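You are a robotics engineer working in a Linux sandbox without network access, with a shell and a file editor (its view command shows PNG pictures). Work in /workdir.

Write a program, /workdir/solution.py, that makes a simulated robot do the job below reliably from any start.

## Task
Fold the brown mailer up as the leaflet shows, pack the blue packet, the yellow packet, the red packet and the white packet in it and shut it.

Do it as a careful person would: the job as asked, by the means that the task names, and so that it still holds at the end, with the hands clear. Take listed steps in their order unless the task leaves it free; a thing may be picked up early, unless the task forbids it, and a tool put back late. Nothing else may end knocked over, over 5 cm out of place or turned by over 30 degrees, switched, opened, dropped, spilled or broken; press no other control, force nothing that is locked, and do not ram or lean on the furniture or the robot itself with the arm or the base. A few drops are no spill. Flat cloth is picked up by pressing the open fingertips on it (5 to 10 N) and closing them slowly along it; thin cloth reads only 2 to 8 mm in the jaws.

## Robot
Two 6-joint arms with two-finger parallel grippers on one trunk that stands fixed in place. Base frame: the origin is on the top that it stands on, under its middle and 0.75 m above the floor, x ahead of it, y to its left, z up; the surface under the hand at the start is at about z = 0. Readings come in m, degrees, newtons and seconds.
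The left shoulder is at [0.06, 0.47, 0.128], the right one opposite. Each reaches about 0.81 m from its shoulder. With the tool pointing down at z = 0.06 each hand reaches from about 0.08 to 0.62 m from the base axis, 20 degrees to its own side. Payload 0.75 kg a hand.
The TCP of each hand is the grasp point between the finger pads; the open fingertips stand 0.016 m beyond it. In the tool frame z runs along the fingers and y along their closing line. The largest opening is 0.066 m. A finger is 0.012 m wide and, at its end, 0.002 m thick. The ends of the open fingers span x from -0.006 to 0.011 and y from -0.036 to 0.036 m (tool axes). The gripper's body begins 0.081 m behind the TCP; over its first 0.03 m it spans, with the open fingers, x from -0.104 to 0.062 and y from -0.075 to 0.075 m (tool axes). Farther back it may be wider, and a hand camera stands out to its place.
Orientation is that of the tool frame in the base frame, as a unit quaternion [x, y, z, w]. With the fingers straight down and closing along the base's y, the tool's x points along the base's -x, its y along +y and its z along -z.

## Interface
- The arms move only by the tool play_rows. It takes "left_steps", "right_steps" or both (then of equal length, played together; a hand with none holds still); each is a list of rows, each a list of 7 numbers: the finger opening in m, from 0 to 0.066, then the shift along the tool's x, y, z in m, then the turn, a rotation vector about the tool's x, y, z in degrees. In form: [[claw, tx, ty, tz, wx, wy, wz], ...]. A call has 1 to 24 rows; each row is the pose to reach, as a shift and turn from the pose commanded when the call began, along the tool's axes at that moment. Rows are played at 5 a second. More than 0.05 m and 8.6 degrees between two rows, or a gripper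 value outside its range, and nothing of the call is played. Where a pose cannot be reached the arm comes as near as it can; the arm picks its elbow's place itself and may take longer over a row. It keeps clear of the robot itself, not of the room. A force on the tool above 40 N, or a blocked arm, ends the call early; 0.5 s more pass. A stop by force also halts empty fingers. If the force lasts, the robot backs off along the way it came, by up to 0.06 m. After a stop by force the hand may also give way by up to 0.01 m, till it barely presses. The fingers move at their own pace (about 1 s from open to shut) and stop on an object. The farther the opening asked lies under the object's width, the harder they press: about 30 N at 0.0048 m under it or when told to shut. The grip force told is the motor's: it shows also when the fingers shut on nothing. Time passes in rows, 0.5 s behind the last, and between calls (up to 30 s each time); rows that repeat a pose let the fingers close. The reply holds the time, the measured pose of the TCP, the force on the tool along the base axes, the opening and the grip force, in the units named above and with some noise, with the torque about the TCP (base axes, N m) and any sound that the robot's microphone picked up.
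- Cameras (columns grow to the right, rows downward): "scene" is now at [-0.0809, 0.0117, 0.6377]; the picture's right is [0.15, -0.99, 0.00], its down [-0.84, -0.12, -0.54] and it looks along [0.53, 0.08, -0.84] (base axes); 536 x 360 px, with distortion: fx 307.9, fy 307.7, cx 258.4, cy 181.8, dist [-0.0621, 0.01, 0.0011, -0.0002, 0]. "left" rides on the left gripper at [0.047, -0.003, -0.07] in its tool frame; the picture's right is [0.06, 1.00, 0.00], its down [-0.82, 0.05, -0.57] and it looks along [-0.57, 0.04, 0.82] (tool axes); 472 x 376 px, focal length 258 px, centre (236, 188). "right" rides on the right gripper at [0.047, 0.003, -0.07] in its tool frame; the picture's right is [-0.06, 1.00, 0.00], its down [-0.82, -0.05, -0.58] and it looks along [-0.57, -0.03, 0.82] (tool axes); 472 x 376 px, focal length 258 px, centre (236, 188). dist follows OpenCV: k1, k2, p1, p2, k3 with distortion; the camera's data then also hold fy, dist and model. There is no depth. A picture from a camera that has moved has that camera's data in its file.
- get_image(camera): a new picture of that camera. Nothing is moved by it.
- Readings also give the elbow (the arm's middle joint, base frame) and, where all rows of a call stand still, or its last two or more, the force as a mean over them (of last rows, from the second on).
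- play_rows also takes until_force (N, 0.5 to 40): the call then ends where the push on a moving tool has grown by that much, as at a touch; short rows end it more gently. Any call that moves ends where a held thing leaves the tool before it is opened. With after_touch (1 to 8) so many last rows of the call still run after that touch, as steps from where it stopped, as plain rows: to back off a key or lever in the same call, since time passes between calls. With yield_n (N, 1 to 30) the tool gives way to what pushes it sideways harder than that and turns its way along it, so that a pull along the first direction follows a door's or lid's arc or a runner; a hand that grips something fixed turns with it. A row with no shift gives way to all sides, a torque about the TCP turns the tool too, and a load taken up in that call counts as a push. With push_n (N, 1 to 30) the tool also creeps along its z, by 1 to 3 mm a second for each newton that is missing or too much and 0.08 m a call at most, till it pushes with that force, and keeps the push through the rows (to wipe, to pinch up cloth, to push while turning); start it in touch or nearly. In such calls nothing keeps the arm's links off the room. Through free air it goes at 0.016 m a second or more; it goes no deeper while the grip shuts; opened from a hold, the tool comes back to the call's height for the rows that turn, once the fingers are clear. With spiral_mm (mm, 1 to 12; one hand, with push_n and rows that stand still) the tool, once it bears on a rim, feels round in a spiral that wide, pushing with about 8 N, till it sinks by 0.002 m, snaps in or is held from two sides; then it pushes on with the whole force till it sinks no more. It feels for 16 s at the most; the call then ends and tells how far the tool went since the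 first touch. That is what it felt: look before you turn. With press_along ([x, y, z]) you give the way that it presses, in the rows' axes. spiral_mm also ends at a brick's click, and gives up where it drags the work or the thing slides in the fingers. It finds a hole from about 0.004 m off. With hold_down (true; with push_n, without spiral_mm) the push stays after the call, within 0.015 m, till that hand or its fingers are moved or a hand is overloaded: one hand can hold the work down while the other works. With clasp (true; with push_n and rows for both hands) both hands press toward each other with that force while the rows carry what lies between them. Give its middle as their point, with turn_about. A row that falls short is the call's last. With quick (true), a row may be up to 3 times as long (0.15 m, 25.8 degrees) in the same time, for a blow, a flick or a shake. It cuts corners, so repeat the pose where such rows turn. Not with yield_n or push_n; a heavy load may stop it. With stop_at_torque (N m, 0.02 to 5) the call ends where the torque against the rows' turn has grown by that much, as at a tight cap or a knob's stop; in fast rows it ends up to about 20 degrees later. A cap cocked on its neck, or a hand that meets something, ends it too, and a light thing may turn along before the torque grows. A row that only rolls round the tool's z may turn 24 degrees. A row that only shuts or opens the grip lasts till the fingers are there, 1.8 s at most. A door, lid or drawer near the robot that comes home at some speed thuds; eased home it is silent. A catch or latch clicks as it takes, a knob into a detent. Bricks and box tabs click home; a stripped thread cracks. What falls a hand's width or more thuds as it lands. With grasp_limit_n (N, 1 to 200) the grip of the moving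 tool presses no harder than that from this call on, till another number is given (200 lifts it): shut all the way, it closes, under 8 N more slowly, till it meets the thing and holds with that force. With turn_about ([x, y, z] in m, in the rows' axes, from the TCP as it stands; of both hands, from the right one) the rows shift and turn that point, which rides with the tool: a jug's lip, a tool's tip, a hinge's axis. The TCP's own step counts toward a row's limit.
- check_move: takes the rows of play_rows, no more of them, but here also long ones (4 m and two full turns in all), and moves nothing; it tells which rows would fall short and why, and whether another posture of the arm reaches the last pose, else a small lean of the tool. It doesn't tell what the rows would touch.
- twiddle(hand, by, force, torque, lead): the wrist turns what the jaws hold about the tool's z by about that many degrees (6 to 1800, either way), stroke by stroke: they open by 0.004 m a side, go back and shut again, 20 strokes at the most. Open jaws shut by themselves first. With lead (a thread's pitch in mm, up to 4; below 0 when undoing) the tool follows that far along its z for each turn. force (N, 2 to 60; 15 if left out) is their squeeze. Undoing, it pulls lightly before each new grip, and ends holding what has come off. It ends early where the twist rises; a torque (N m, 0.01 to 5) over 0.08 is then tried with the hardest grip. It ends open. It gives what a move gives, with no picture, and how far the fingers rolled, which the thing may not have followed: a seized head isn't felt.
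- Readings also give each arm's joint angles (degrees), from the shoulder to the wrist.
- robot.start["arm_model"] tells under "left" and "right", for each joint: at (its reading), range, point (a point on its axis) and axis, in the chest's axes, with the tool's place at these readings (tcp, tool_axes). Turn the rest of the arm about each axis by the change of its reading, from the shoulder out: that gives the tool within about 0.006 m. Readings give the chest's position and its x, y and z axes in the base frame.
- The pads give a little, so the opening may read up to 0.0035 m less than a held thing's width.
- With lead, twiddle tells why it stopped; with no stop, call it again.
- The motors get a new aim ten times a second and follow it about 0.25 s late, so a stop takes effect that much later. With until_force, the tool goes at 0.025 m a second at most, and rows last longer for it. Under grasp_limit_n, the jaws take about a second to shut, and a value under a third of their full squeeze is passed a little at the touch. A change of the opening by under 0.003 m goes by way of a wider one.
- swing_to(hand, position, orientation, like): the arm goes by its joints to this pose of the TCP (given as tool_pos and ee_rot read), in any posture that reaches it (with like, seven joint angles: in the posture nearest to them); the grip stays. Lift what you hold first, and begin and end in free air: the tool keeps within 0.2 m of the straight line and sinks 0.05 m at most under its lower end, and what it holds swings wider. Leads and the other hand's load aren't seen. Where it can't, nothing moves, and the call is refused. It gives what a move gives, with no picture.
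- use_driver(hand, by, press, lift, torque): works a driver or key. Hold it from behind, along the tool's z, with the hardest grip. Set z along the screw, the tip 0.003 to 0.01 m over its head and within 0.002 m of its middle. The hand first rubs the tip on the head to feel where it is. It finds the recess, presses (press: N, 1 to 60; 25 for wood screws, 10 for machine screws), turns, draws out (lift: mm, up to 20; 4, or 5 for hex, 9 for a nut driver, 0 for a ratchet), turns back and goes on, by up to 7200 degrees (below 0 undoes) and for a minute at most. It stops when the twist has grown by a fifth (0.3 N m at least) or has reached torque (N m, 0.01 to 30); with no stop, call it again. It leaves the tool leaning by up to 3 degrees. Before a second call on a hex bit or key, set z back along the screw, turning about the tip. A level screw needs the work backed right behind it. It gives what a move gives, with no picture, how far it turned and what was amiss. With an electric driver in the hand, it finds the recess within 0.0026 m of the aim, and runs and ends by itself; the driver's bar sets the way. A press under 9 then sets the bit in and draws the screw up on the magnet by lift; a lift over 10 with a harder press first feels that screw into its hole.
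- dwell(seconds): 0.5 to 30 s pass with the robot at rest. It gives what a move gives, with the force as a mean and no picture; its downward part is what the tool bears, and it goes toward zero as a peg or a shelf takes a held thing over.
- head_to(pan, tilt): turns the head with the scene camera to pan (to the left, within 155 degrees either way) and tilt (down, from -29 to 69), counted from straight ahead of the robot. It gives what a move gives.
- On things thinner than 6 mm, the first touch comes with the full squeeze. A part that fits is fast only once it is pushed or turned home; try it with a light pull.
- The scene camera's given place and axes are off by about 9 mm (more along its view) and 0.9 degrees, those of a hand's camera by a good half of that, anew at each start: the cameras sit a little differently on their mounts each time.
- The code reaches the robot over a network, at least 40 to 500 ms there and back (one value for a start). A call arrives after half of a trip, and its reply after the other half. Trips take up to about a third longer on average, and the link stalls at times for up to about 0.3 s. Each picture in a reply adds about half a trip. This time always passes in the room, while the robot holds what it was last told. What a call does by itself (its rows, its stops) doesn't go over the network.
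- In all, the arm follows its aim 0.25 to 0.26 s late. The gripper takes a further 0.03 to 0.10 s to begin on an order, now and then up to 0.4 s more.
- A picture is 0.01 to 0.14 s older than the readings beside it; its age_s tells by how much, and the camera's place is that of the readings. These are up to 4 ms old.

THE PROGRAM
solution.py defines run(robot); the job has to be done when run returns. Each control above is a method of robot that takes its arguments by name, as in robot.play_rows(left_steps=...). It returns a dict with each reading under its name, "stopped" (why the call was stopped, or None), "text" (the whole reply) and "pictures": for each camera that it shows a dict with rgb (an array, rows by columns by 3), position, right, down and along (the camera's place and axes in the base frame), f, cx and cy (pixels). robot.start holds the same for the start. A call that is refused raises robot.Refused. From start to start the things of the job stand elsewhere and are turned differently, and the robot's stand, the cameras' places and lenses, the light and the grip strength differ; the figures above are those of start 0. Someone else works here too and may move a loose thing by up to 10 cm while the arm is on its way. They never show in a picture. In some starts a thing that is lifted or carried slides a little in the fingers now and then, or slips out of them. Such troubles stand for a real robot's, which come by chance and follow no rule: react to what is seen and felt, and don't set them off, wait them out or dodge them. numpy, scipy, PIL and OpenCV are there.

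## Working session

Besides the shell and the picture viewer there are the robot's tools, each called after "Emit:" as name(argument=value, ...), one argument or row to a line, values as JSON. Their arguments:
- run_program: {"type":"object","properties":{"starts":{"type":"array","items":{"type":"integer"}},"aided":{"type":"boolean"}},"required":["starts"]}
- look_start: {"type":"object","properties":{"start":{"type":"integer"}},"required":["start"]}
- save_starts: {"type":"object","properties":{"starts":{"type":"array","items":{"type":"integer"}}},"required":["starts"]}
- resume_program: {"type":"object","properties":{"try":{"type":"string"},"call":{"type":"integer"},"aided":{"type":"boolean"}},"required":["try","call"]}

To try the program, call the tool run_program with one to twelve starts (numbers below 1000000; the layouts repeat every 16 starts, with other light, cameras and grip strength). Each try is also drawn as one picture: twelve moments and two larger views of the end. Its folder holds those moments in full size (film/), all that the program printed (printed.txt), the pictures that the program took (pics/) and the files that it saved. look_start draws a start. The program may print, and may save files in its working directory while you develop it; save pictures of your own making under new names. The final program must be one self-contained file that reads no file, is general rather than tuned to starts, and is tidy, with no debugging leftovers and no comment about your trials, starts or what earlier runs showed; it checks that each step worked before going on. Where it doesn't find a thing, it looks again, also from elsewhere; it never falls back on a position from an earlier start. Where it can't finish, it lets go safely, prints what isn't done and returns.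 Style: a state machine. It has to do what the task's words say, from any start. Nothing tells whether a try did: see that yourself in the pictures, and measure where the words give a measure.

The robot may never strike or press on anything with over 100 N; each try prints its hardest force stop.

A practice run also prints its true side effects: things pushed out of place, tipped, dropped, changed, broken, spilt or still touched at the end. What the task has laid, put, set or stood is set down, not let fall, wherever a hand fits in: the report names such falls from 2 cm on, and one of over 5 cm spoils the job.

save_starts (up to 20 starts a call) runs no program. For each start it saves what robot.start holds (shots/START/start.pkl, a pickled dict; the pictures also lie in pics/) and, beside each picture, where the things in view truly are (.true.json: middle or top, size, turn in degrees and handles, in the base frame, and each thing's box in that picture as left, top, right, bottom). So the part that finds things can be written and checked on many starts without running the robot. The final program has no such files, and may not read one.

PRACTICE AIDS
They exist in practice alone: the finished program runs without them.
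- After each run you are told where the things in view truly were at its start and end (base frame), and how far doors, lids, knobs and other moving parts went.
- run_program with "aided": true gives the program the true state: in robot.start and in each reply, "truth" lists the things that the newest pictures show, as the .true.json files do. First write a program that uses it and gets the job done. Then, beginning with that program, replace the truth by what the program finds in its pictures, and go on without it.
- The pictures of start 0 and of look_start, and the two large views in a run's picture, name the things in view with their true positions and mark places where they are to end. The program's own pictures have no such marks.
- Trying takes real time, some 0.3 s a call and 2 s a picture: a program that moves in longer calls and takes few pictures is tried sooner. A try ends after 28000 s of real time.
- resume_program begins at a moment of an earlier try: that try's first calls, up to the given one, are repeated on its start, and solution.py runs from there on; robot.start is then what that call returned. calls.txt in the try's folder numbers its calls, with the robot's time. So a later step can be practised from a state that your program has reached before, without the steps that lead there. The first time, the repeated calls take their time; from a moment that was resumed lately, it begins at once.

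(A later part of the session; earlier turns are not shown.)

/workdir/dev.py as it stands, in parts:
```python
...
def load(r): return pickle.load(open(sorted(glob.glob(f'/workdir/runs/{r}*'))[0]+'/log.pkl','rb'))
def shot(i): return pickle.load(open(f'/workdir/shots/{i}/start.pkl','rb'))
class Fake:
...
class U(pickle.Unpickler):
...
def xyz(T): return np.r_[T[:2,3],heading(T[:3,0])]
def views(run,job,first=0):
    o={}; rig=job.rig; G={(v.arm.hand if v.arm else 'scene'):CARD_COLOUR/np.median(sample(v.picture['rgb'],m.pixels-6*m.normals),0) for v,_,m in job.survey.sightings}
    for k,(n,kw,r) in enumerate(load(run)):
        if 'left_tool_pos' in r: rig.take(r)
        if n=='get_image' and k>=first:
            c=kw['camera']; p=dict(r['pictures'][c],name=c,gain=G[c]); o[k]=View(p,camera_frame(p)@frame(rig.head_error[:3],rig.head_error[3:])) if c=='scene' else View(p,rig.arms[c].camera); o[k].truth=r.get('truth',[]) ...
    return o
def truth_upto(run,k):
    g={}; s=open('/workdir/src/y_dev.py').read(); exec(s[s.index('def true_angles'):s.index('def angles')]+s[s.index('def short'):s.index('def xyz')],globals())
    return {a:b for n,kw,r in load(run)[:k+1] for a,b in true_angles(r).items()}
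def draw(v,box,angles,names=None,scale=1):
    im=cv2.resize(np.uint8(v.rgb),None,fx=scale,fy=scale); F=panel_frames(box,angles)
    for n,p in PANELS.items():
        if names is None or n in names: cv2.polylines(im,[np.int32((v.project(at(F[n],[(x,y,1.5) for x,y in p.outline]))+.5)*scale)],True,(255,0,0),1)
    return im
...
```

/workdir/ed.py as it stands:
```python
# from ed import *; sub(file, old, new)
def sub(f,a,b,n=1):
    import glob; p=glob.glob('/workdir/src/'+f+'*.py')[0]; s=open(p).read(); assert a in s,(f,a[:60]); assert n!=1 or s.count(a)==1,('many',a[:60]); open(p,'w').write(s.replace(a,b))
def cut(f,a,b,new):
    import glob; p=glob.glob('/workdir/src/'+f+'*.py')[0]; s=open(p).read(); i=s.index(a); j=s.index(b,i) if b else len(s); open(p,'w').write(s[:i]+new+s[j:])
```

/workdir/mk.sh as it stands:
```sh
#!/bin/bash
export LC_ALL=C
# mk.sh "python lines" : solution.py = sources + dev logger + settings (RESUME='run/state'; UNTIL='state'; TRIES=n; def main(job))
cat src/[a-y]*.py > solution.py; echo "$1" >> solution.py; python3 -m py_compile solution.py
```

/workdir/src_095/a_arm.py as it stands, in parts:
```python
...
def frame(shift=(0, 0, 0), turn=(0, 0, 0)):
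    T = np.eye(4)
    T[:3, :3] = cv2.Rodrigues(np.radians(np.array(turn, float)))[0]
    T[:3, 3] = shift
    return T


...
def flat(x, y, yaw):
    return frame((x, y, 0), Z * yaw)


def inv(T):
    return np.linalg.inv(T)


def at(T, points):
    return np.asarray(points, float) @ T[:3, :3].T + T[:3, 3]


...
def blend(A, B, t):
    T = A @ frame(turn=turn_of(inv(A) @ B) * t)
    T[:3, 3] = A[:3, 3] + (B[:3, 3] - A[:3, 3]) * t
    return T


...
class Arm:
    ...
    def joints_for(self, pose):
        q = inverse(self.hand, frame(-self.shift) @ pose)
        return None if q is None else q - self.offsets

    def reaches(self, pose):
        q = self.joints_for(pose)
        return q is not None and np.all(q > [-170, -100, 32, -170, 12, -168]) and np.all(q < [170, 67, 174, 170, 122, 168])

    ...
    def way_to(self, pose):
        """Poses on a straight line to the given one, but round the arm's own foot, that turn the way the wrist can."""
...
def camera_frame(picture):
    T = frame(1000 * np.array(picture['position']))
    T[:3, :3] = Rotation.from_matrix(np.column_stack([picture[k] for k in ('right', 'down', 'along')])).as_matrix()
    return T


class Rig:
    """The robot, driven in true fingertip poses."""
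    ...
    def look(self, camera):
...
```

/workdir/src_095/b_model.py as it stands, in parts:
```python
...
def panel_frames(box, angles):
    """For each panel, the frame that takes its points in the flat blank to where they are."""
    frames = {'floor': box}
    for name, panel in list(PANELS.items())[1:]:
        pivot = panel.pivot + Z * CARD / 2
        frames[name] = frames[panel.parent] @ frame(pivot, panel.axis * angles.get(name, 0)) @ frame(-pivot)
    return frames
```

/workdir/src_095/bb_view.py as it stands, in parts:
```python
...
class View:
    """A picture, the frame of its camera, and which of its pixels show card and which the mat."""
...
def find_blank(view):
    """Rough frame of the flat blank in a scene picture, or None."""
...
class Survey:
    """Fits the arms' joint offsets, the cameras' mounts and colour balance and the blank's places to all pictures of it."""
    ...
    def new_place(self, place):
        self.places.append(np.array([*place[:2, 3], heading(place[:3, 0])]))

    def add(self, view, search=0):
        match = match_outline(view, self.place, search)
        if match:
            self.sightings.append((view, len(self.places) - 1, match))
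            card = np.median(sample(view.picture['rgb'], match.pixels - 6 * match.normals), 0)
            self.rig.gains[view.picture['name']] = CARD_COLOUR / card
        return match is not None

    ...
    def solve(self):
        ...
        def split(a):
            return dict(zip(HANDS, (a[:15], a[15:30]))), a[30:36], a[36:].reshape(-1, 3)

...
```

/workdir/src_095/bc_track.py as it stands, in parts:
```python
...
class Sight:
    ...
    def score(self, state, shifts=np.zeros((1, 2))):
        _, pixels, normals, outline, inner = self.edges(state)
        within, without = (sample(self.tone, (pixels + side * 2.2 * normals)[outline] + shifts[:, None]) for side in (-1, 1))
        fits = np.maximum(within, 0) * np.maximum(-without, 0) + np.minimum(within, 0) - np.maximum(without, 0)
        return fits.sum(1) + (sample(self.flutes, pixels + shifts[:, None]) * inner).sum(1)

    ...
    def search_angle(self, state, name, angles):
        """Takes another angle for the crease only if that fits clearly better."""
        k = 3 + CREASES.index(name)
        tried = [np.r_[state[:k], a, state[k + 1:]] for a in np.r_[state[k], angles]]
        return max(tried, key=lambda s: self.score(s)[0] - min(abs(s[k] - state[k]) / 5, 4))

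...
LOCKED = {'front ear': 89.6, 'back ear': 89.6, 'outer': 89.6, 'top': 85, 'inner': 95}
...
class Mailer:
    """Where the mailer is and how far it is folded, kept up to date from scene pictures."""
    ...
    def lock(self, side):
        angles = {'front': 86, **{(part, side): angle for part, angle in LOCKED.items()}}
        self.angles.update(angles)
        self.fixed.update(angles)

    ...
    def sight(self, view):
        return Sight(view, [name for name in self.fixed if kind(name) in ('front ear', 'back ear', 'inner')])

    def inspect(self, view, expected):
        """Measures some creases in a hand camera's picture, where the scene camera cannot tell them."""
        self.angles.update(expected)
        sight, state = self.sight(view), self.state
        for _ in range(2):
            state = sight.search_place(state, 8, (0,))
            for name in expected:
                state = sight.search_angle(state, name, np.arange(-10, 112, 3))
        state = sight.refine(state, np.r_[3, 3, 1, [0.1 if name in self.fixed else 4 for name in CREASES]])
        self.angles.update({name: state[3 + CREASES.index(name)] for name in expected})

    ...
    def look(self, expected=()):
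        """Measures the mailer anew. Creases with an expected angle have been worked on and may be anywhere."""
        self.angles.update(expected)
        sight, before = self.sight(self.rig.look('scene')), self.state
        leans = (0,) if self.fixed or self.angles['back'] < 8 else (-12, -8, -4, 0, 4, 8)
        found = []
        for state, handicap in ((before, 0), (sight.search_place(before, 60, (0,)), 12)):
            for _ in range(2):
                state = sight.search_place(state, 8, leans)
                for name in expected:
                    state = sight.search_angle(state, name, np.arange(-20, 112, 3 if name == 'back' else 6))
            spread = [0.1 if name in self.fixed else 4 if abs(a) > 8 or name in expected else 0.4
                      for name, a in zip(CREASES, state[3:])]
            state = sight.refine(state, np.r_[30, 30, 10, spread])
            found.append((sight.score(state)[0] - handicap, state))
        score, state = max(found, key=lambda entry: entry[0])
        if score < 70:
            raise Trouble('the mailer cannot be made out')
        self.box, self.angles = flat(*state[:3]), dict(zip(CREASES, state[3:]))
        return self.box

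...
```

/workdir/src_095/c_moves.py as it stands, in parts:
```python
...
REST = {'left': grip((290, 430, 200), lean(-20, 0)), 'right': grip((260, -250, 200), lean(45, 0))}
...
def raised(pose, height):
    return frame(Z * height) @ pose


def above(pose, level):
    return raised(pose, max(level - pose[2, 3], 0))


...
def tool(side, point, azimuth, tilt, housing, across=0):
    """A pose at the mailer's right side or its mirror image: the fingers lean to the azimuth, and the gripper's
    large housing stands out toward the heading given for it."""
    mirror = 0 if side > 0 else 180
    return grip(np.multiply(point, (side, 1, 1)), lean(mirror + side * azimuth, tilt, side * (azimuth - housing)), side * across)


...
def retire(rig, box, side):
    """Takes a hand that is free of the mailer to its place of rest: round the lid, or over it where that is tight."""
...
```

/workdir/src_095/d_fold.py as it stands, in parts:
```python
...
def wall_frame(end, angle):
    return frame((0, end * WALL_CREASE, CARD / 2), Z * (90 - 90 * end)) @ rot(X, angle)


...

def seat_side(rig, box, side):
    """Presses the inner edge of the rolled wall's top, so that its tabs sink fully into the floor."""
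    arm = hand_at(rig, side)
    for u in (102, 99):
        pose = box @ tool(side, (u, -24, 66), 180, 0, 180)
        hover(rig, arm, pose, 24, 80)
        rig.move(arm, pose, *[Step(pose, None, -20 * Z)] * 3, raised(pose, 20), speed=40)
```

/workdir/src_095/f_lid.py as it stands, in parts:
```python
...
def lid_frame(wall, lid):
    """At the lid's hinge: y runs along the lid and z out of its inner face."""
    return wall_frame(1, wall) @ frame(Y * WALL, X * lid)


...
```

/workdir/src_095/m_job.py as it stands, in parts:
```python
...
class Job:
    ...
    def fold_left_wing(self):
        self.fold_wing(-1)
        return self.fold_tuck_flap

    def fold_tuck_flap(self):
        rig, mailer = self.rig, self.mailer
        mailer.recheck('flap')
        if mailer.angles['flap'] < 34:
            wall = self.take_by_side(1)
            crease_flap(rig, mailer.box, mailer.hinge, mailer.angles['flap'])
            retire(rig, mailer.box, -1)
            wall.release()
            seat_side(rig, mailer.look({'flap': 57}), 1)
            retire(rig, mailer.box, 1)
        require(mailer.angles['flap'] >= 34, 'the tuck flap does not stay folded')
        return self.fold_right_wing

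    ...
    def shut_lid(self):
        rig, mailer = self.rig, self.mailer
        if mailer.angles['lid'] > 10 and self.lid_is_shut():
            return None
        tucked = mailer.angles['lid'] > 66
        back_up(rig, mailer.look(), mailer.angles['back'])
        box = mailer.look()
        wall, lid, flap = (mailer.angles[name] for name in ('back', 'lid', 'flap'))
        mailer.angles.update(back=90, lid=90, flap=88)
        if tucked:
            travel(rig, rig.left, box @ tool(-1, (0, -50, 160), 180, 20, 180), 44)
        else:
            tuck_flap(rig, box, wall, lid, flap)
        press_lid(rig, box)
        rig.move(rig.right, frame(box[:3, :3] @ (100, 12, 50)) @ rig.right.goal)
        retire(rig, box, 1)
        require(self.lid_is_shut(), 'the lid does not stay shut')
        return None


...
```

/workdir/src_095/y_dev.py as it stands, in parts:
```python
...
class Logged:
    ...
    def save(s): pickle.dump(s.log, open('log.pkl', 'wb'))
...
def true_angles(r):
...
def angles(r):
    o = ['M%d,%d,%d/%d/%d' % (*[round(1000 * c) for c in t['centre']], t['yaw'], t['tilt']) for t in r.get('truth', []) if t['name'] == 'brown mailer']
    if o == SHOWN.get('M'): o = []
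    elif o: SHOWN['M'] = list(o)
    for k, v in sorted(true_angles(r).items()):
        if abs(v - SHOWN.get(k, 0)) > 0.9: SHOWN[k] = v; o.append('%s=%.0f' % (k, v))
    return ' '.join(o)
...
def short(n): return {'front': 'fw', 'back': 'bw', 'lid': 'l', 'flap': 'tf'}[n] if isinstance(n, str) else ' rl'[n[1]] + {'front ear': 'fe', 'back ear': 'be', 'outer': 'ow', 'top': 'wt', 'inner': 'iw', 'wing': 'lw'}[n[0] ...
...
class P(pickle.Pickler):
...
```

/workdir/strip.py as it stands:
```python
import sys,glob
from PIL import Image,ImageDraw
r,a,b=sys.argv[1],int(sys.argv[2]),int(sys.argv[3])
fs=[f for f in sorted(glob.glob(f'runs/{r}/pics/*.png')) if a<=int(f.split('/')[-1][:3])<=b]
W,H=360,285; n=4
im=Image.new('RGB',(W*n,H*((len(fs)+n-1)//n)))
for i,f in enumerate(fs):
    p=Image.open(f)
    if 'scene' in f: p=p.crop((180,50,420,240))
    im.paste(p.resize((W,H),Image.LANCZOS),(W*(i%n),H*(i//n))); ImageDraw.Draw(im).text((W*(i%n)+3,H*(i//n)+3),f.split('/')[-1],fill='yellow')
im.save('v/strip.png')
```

```bash
cd /workdir; cat > wl.py <<'E'
from dev import *
import json,sys,time
from PIL import Image
def pic(f): return dict(json.load(open(f[:-3]+'json')),rgb=np.array(Image.open(f).convert('RGB')),name='scene')
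def setup(run):
    rig=Rig(Fake(shot(0))); fs=sorted(glob.glob(f'runs/{run}/pics/*_scene.png')); S=Survey(rig)
    def view(f):
        p=dict(pic(f),gain=rig.gains['scene']); return View(p,camera_frame(p)@frame(rig.head_error[:3],rig.head_error[3:]))
    for f in (fs[0],fs[8]):
        v=view(f); pl=find_blank(v)
        if pl is not None: S.new_place(pl); S.add(v)
    S.solve(); return rig,fs,view
def fresh(rig,**a):
    m=Mailer(rig,flat(232,84,-91)); m.lock(1); m.lock(-1); m.angles.update({'back':85,('wing',-1):90,'flap':57}); return m
def txt(m): return '%d,%d,%d b%.0f l%.0f f%.0f lw%.0f rw%.0f'%(*xyz(m.box),*[m.angles[k] for k in ('back','lid','flap',('wing',-1),('wing',1))])
if __name__=='__main__':
  ims=[]
  for run,seq in (('095_start5012',[(510,0),(520,0),(523,None),(525,None),(536,90),(537,None)]),('095_start6044',[(590,0),(604,90),(619,90)]),('095_start5029',[(535,0),(544,0),(545,0),(550,None),(561,90)])):
    rig,fs,view=setup(run)
    for mode in (0,1):
        m=fresh(rig)
        for k,w in seq:
            v=view(f'runs/{run}/pics/{k}_scene.png'); rig.look=lambda c:v
            e={} if w is None else {('wing',1):w} if not mode else {'lid':m.angles['lid'],('wing',1):w}
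            m.look(e); print(run[-4:],mode,k,txt(m),'score %.0f'%m.sight(v).score(m.state)[0])
            if run[-4:]=='5012' and k in (520,525,536): ims.append(draw(v,m.box,m.angles,['lid','flap','back','front',('wing',1),('wing',-1)],3)[240:780,630:1200])
  Image.fromarray(np.vstack([np.hstack(ims[:3]),np.hstack(ims[3:])])).resize((1140,720)).save('v/m.png')
E
python3 wl.py
```

```text
5012 0 510 245,96,-91 b91 l0 f56 lw92 rw28 score 199
5012 0 520 252,125,-88 b98 l0 f59 lw95 rw-0 score 221
5012 0 523 252,127,-88 b98 l0 f62 lw94 rw-1 score 197
5012 0 525 244,91,-89 b98 l0 f63 lw94 rw-1 score 167
5012 0 536 232,88,-94 b104 l0 f62 lw96 rw81 score 232
5012 0 537 232,88,-94 b104 l0 f62 lw96 rw81 score 236
5012 1 510 245,96,-91 b86 l7 f55 lw91 rw4 score 232
5012 1 520 252,125,-88 b85 l19 f56 lw92 rw1 score 259
5012 1 523 252,127,-88 b84 l21 f57 lw91 rw1 score 221
5012 1 525 244,91,-89 b84 l21 f58 lw91 rw1 score 190
5012 1 536 232,88,-94 b85 l28 f56 lw89 rw24 score 246
5012 1 537 232,88,-94 b85 l27 f55 lw88 rw21 score 252
6044 0 590 242,89,-92 b88 l0 f59 lw91 rw23 score 195
6044 0 604 239,88,-93 b92 l0 f59 lw91 rw25 score 216
6044 0 619 239,88,-93 b91 l0 f59 lw91 rw90 score 206
6044 1 590 242,89,-92 b85 l5 f58 lw91 rw9 score 216
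6044 1 604 239,88,-93 b87 l8 f57 lw89 rw25 score 214
6044 1 619 239,88,-93 b87 l5 f57 lw90 rw94 score 211
5029 0 535 244,87,-90 b90 l0 f58 lw93 rw22 score 232
5029 0 544 247,109,-89 b92 l0 f60 lw93 rw2 score 271
5029 0 545 247,109,-89 b92 l0 f60 lw93 rw-0 score 272
5029 0 550 243,87,-90 b92 l0 f60 lw93 rw-0 score 241
5029 0 561 242,87,-90 b92 l0 f59 lw93 rw92 score 274
5029 1 535 244,87,-90 b85 l8 f56 lw92 rw4 score 258
5029 1 544 247,108,-89 b85 l11 f57 lw91 rw6 score 269
5029 1 545 247,109,-89 b86 l10 f57 lw91 rw4 score 271
5029 1 550 243,87,-90 b86 l8 f57 lw92 rw4 score 239
5029 1 561 242,87,-90 b86 l8 f57 lw92 rw92 score 275
```

View /workdir/v/m.png

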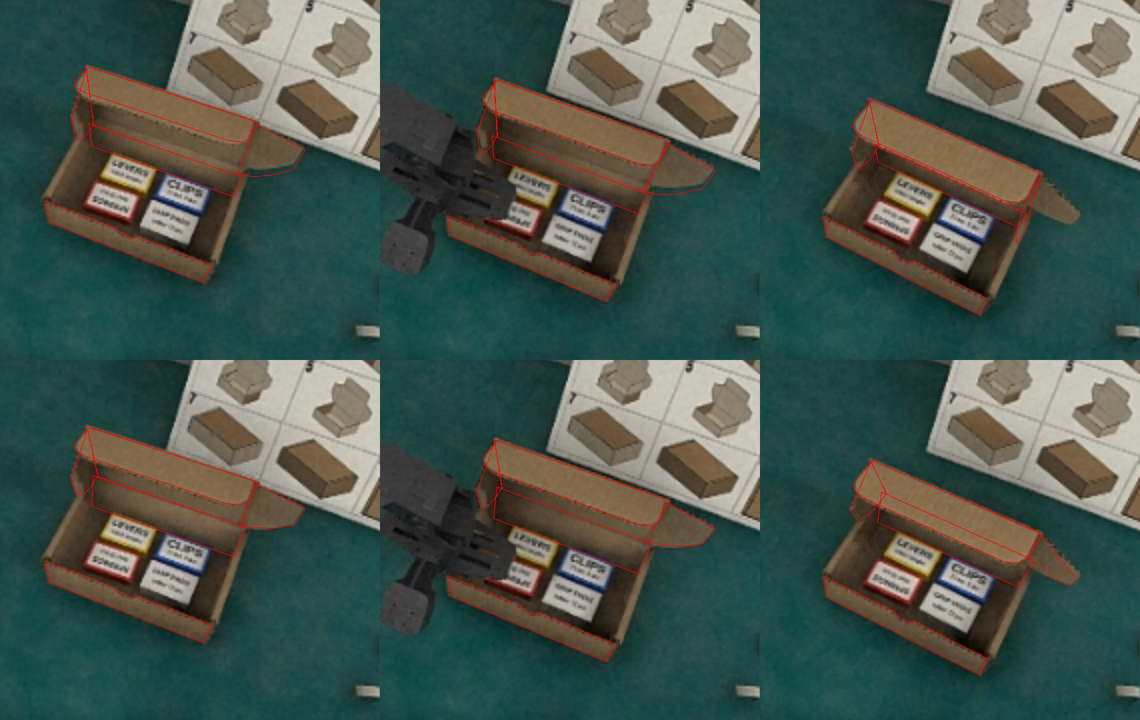

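```bash
cd /workdir; cat > wl2.py <<'E'
from dev import *
import sys,copy,os
rows={0:[],1:[],2:[]}
for run in sys.argv[1:]:
    if not os.path.exists(f'runs/{run}/shut_lid.st'): continue
    job,call=U(open(f'runs/{run}/fold_left_wing.st','rb')).load(); V={k:v for k,v in views(run,job,call).items() if v.name=='scene'}
    log=load(run); truth_upto(run,1)
    tags={int(l.split()[0]):l.split()[2] for l in open(f'runs/{run}/out.txt') if ' LOOK ' in l}
    st={int(l.split()[0]):l.split()[2].rstrip('0123456789') for l in open(f'runs/{run}/out.txt') if ' STATE ' in l}
    out=run[-3:]
    for mode in (0,1,2):
        m=copy.copy(job.mailer); m.angles=dict(m.angles); m.fixed=set(m.fixed); s=''
        if mode==2: m.angles['back']=86; m.fixed.add('back')
        for k,v in V.items():
            now=st[max(c for c in st if c<k)]; name={'fold_left_wing':('wing',-1),'fold_right_wing':('wing',1),'fold_tuck_flap':'flap'}.get(now)
            e={name:m.angles[name]} if tags[k]=='recheck' else {name:90} if tags[k]=='fold_wing' else {name:57} if tags[k]=='fold_tuck_flap' else {}
            if mode and e: e={'lid':m.angles['lid'],**e}
            job.rig.look=lambda c:v; m.look(e); A={a:b for n,kw,r in log[:k+4] for a,b in true_angles(r).items()}
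            M=[t for n,kw,r in log[:k+1] for t in r.get('truth',[]) if t['name']=='brown mailer'][-1]; T=flat(1000*M['centre'][0],1000*M['centre'][1],M['yaw'])
            H=lid_frame(A['bw'],A['l']); d=lambda P,Q,p:at(inv(T)@m.box@P,p)[1]-at(Q,p)[1]
            rows[mode].append([d(wall_frame(1,m.angles['back']),wall_frame(1,A['bw']),(52,42,0)),d(m.hinge,H,(97,64,0)),d(m.hinge,H,(0,130,0)),m.angles['lid']-A['l']])
            if tags[k] in('fold_wing','fold_tuck_flap'): s+=' %.0f/%.0f/%.0f'%(m.angles['back'],m.angles['lid'],m.angles[name])+('(%.0f/%.0f/%.0f)'%(A['bw'],A['l'],A[short(name)]) if mode==0 else '')
        out+=' |'+s
    print(out,flush=True)
for m,r in rows.items(): print(m,'mean',np.mean(r,0),'sd',np.std(r,0),'max',np.abs(r).max(0))
E
R=($(cd runs; ls -d 091_*)); export OMP_NUM_THREADS=1; (timeout 560 python3 wl2.py ${R[@]:0:6} > a.txt 2>&1 &  timeout 560 python3 wl2.py ${R[@]:6:6} > b.txt 2>&1; wait); cat a.txt b.txt
```

```text
Traceback (most recent call last):
  File "/workdir/wl2.py", line 16, in <module>
    e={name:m.angles[name]} if tags[k]=='recheck' else {name:90} if tags[k]=='fold_wing' else {name:57} if tags[k]=='fold_tuck_flap' else {}
                               ~~~~^^^
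KeyError: 476
Traceback (most recent call last):
  File "/workdir/wl2.py", line 16, in <module>
    e={name:m.angles[name]} if tags[k]=='recheck' else {name:90} if tags[k]=='fold_wing' else {name:57} if tags[k]=='fold_tuck_flap' else {}
                               ~~~~^^^
KeyError: 481
```

```bash
cd /workdir; grep -E "LOOK|STATE" runs/091_start131/out.txt | tail -18 | cut -c1-90; sed -i 's/        for k,v in V.items():/        for k,v in [(k,v) for k,v in V.items() if k in tags]:/; s/{int(l.split()\[0\]):l.split()\[2\] for l in open(f.runs\/{run}\/out.txt.) if . LOOK . in l}/{int(l.split()[0]):l.split()[2] for l in open(f"runs\/{run}\/out.txt") if " LOOK " in l}/' wl2.py; R=($(cd runs; ls -d 091_*)); export OMP_NUM_THREADS=1; (timeout 560 python3 wl2.py ${R[@]:0:6} > a.txt 2>&1 &  timeout 560 python3 wl2.py ${R[@]:6:6} > b.txt 2>&1; wait); cat a.txt b.txt
```

```text
399 LOOK note_packed q0 235,83,-90 err -3.0,-1.6,-0.3
433 LOOK note_packed q0 234,83,-90 err -3.0,-1.5,-0.2
452 LOOK note_packed q0 235,83,-90 err -2.9,-1.6,-0.2
453 STATE fold_left_wing call 453 M238,85,2/-90/0 lwt=91 row=90 rwt=87
454 LOOK recheck q0 235,83,-90 err -2.9,-1.6,-0.3
457 LOOK bring q0 235,84,-90 err -2.8,-0.0,-0.4
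468 LOOK fold_wing q0 234,84,-90 err -2.7,-0.9,-0.2
468 STATE fold_tuck_flap call 468 M237,85,2/-90/0 llw=90 row=90 rwt=86
469 LOOK recheck q0 234,84,-90 err -2.7,-1.0,-0.1
472 LOOK bring q0 234,87,-90 err -2.3,-0.8,-0.3
484 LOOK fold_tuck_flap q0 235,86,-90 err -2.3,-1.7,-0.4 tf=47(58)
493 STATE fold_right_wing call 493 M239,87,2/-91/0 llw=90 lwt=90 rwt=91
494 LOOK recheck q0 236,85,-90 err -2.9,-1.1,0.4 tf=51(58)
497 LOOK bring q0 235,87,-90 err -2.4,-1.8,0.2 tf=51(58)
508 LOOK fold_wing q0 237,89,-90 err -2.2,-1.5,-0.1 tf=51(58)
508 STATE shut_lid call 508 M240,91,2/-90/0 llw=90 lwt=89 rlw=90 rwt=91
509 LOOK shut_lid q0 237,89,-90 err -2.2,-1.5,-0.0 tf=51(58)
513 LOOK shut_lid q0 237,89,-90 err -2.5,-1.6,-0.2 tf=51(58)
Traceback (most recent call last):
  File "/workdir/wl2.py", line 18, in <module>
    job.rig.look=lambda c:v; m.look(e); A={a:b for n,kw,r in log[:k+4] for a,b in true_angles(r).items()}
                                                                                  ^^^^^^^^^^^
NameError: name 'true_angles' is not defined
Traceback (most recent call last):
  File "/workdir/wl2.py", line 18, in <module>
    job.rig.look=lambda c:v; m.look(e); A={a:b for n,kw,r in log[:k+4] for a,b in true_angles(r).items()}
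                                                                                  ^^^^^^^^^^^
NameError: name 'true_angles' is not defined
```

```bash
cd /workdir; sed -i 's/truth_upto(run,1)/truth_upto(run,1); from dev import true_angles,short/' wl2.py; R=($(cd runs; ls -d 091_*)); export OMP_NUM_THREADS=1; (timeout 560 python3 wl2.py ${R[@]:0:6} > a.txt 2>&1 &  timeout 560 python3 wl2.py ${R[@]:6:6} > b.txt 2>&1; wait); cat a.txt b.txt
```

```text
128 | 85/-2/91(85/-2/91) 85/-2/57(85/-1/57) 86/-2/91(86/-1/91) | 86/-3/91 86/-3/58 87/-4/91 | 86/-3/91 86/-3/58 86/-2/91
131 | 85/-1/90(86/-1/90) 86/-1/47(85/-1/58) 86/-1/90(86/-1/90) | 87/-3/90 88/-7/57 89/-7/90 | 86/-2/90 86/-3/57 86/-2/90
132 | 86/-1/93(86/-1/92) 87/-1/48(86/0/60) 87/-1/94(87/-1/91) | 86/-1/93 87/-2/58 87/-2/94 | 86/-1/93 86/0/46 86/-1/94
133 | 86/-1/91(86/-1/90) 86/-1/58(86/-1/58) 87/-2/90(86/1/91) | 87/-3/91 87/-4/59 88/-2/94 | 86/-2/91 86/-2/58 86/0/90
136 | 85/-1/92(86/-1/91) 86/-1/47(85/-1/59) 85/-2/91(85/-1/91) | 87/-4/92 88/-6/57 89/-8/91 | 86/-2/92 86/-3/50 86/-3/91
137 | 85/-1/90(85/-1/90) 85/-1/47(85/-1/58) 86/-1/90(86/-1/90) | 86/-3/90 87/-4/47 87/-2/90 | 86/-3/90 86/-3/47 86/-1/90
139 | 86/-2/91(85/-1/91) 86/-2/58(85/0/57) 86/-2/91(86/-1/91) | 86/-3/91 87/-2/58 87/-3/91 | 86/-2/91 86/-2/58 86/-2/91
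140 | 85/-1/91(86/-1/90) 86/-1/48(85/-0/58) 87/-1/90(87/-1/90) | 86/-3/91 87/-4/50 88/-3/90 | 86/-2/91 86/-2/50 86/-0/90
```

```bash
cd /workdir; python3 - <<'E'
from ed import *
sub('bc_','''        angles = {'front': 86, **{(part, side): angle for part, angle in LOCKED.items()}}
''','''        """Notes that a side is finished. The first one settles the front wall, the second one the back wall too."""
        angles = {'back' if self.fixed else 'front': 86, **{(part, side): angle for part, angle in LOCKED.items()}}
''')
sub('bc_','''        """Measures the mailer anew. Creases with an expected angle have been worked on and may be anywhere."""
        self.angles.update(expected)
''','''        """Measures the mailer anew. Creases with an expected angle, and the lid of the finished tray, may be anywhere."""
        self.angles.update(expected)
        loose = ['lid', *expected] if 'back' in self.fixed else expected
''')
sub('bc_','''                for name in expected:
                    state = sight.search_angle(state, name, np.arange(-20, 112, 3 if name == 'back' else 6))''','''                for name in loose:
                    state = sight.search_angle(state, name, np.arange(-20, 112, 3 if name == 'back' else 6))''')
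sub('bc_','abs(a) > 8 or name in expected','abs(a) > 8 or name in loose')
sub('m_job','mailer.angles.update(back=90, lid=90, flap=88)','mailer.angles.update(lid=90, flap=88)')
sub('m_job',"seat_side(rig, mailer.look({'flap': 57}), 1)","seat_side(rig, mailer.look({'flap': 57}), 1, slant=25)")
sub('d_fold','''def seat_side(rig, box, side):
    """Presses the inner edge of the rolled wall's top, so that its tabs sink fully into the floor."""''','''def seat_side(rig, box, side, slant=0):
    """Presses the inner edge of the rolled wall's top, so that its tabs sink fully into the floor.
    A slant to the front keeps the gripper's body off a folded tuck flap."""''')
sub('d_fold',"pose = box @ tool(side, (u, -24, 66), 180, 0, 180)","pose = box @ frame((0, -36 - slant / 3, 66), X * slant) @ tool(side, (u, 12, 0), 180, 0, 180)")
E
cat > t.py <<'E'
from dev import *
from scipy.spatial import cKDTree
rig=Rig(Fake(shot(0))); arm=rig.right
def boxpts(x,y,z): return np.array(list(itertools.product(*[np.linspace(*r,max(2,int(abs(r[1]-r[0])/5))) for r in (x,y,z)])))
G=np.vstack([boxpts((-22,25),(-75,75),(-97,-130)),boxpts((-104,-22),(-22,22),(-100,-145)),boxpts((-30,30),(-40,40),(-130,-220))])
for sx in (224,235):
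  box=flat(sx,84,-91)
  for slant in (0,25):
    pose=box@frame((0,-36-slant/3,66),X*slant)@tool(1,(99,12,0),180,0,180)
    arm.goal=REST['right']; arm.goal_q=arm.joints_for(arm.goal); P=arm.way_to(above(pose,80)); P=[blend(P[-2],P[-1],t) for t in np.linspace(0,1,8)]+[raised(pose,20),pose]
    o=[]
    for lid in (0,8,16):
        F=panel_frames(box,dict(back=86,lid=lid,flap=60)); C=np.vstack([at(F['flap'],boxpts((-93,93),(259,316),(0,3))),at(F['lid'],boxpts((-97,152),(129,259),(0,3)))])
        o.append(min(cKDTree(C).query(at(p,G))[0].min() for p in P))
    print(sx,slant,np.array(o),arm.joints_for(pose),arm.reaches(pose),'pole',np.hypot(*at(pose,G)[:,:2].T).min().round())
E
python3 t.py
cat > t2.py <<'E'
from wl import *
for run,seq in (('095_start5012',[(510,None),(520,0),(523,None),(525,None),(536,90),(541,None)]),('095_start6044',[(568,None),(580,'f'),(590,0),(593,None),(604,90),(619,90),(624,None)])):
    rig,fs,view=setup(run); m=fresh(rig); m.angles['back']=86
    if '6044' in run: m.angles['flap']=0
    for k,w in seq:
        v=view(f'runs/{run}/pics/{k}_scene.png'); rig.look=lambda c:v
        m.look({} if w is None else {'flap':57} if w=='f' else {('wing',1):w}); print(run[-4:],k,txt(m))
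E
python3 t2.py
```

```text
224 0 [0.4 0.4 0.1] [ 73.2  27.5  79.    0.   73.5 -15.8] True pole 124.0
224 25 [28.9  9.6  1.9] [ 85.3  25.2  85.8 -26.8  69.5   6. ] True pole 60.0
235 0 [1.5 0.2 0.3] [ 72.   28.1  78.    0.   73.9 -17. ] True pole 135.0
235 25 [29.9 10.3  1.4] [ 84.   25.4  85.5 -26.8  69.    4.7] True pole 71.0
5012 510 245,96,-91 b86 l8 f55 lw90 rw0
5012 520 252,125,-88 b86 l18 f56 lw92 rw-0
5012 523 252,127,-88 b86 l17 f57 lw92 rw-1
5012 525 244,91,-89 b86 l17 f58 lw91 rw-1
5012 536 232,88,-94 b86 l26 f56 lw90 rw20
5012 541 228,90,-95 b86 l25 f55 lw89 rw21
6044 568 241,90,-91 b86 l2 f-0 lw91 rw0
6044 580 242,89,-92 b86 l2 f56 lw90 rw0
6044 590 242,89,-92 b86 l3 f58 lw91 rw4
6044 593 242,89,-92 b86 l3 f58 lw91 rw4
6044 604 239,88,-93 b86 l8 f57 lw89 rw27
6044 619 239,88,-93 b86 l7 f56 lw90 rw94
6044 624 239,89,-93 b86 l7 f56 lw90 rw94
```

```bash
cd /workdir; python3 - <<'E'
from ed import *
sub('m_job',"""            seat_side(rig, mailer.look({'flap': 57}), 1, slant=25)
            retire(rig, mailer.box, 1)
""","""            mailer.look({'flap': 57})
            if mailer.angles['lid'] < 10:
                seat_side(rig, mailer.box, 1, slant=25)
                retire(rig, mailer.box, 1)
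""")
E
./mk.sh "TRIES=4"
```

```text
(no output)
```

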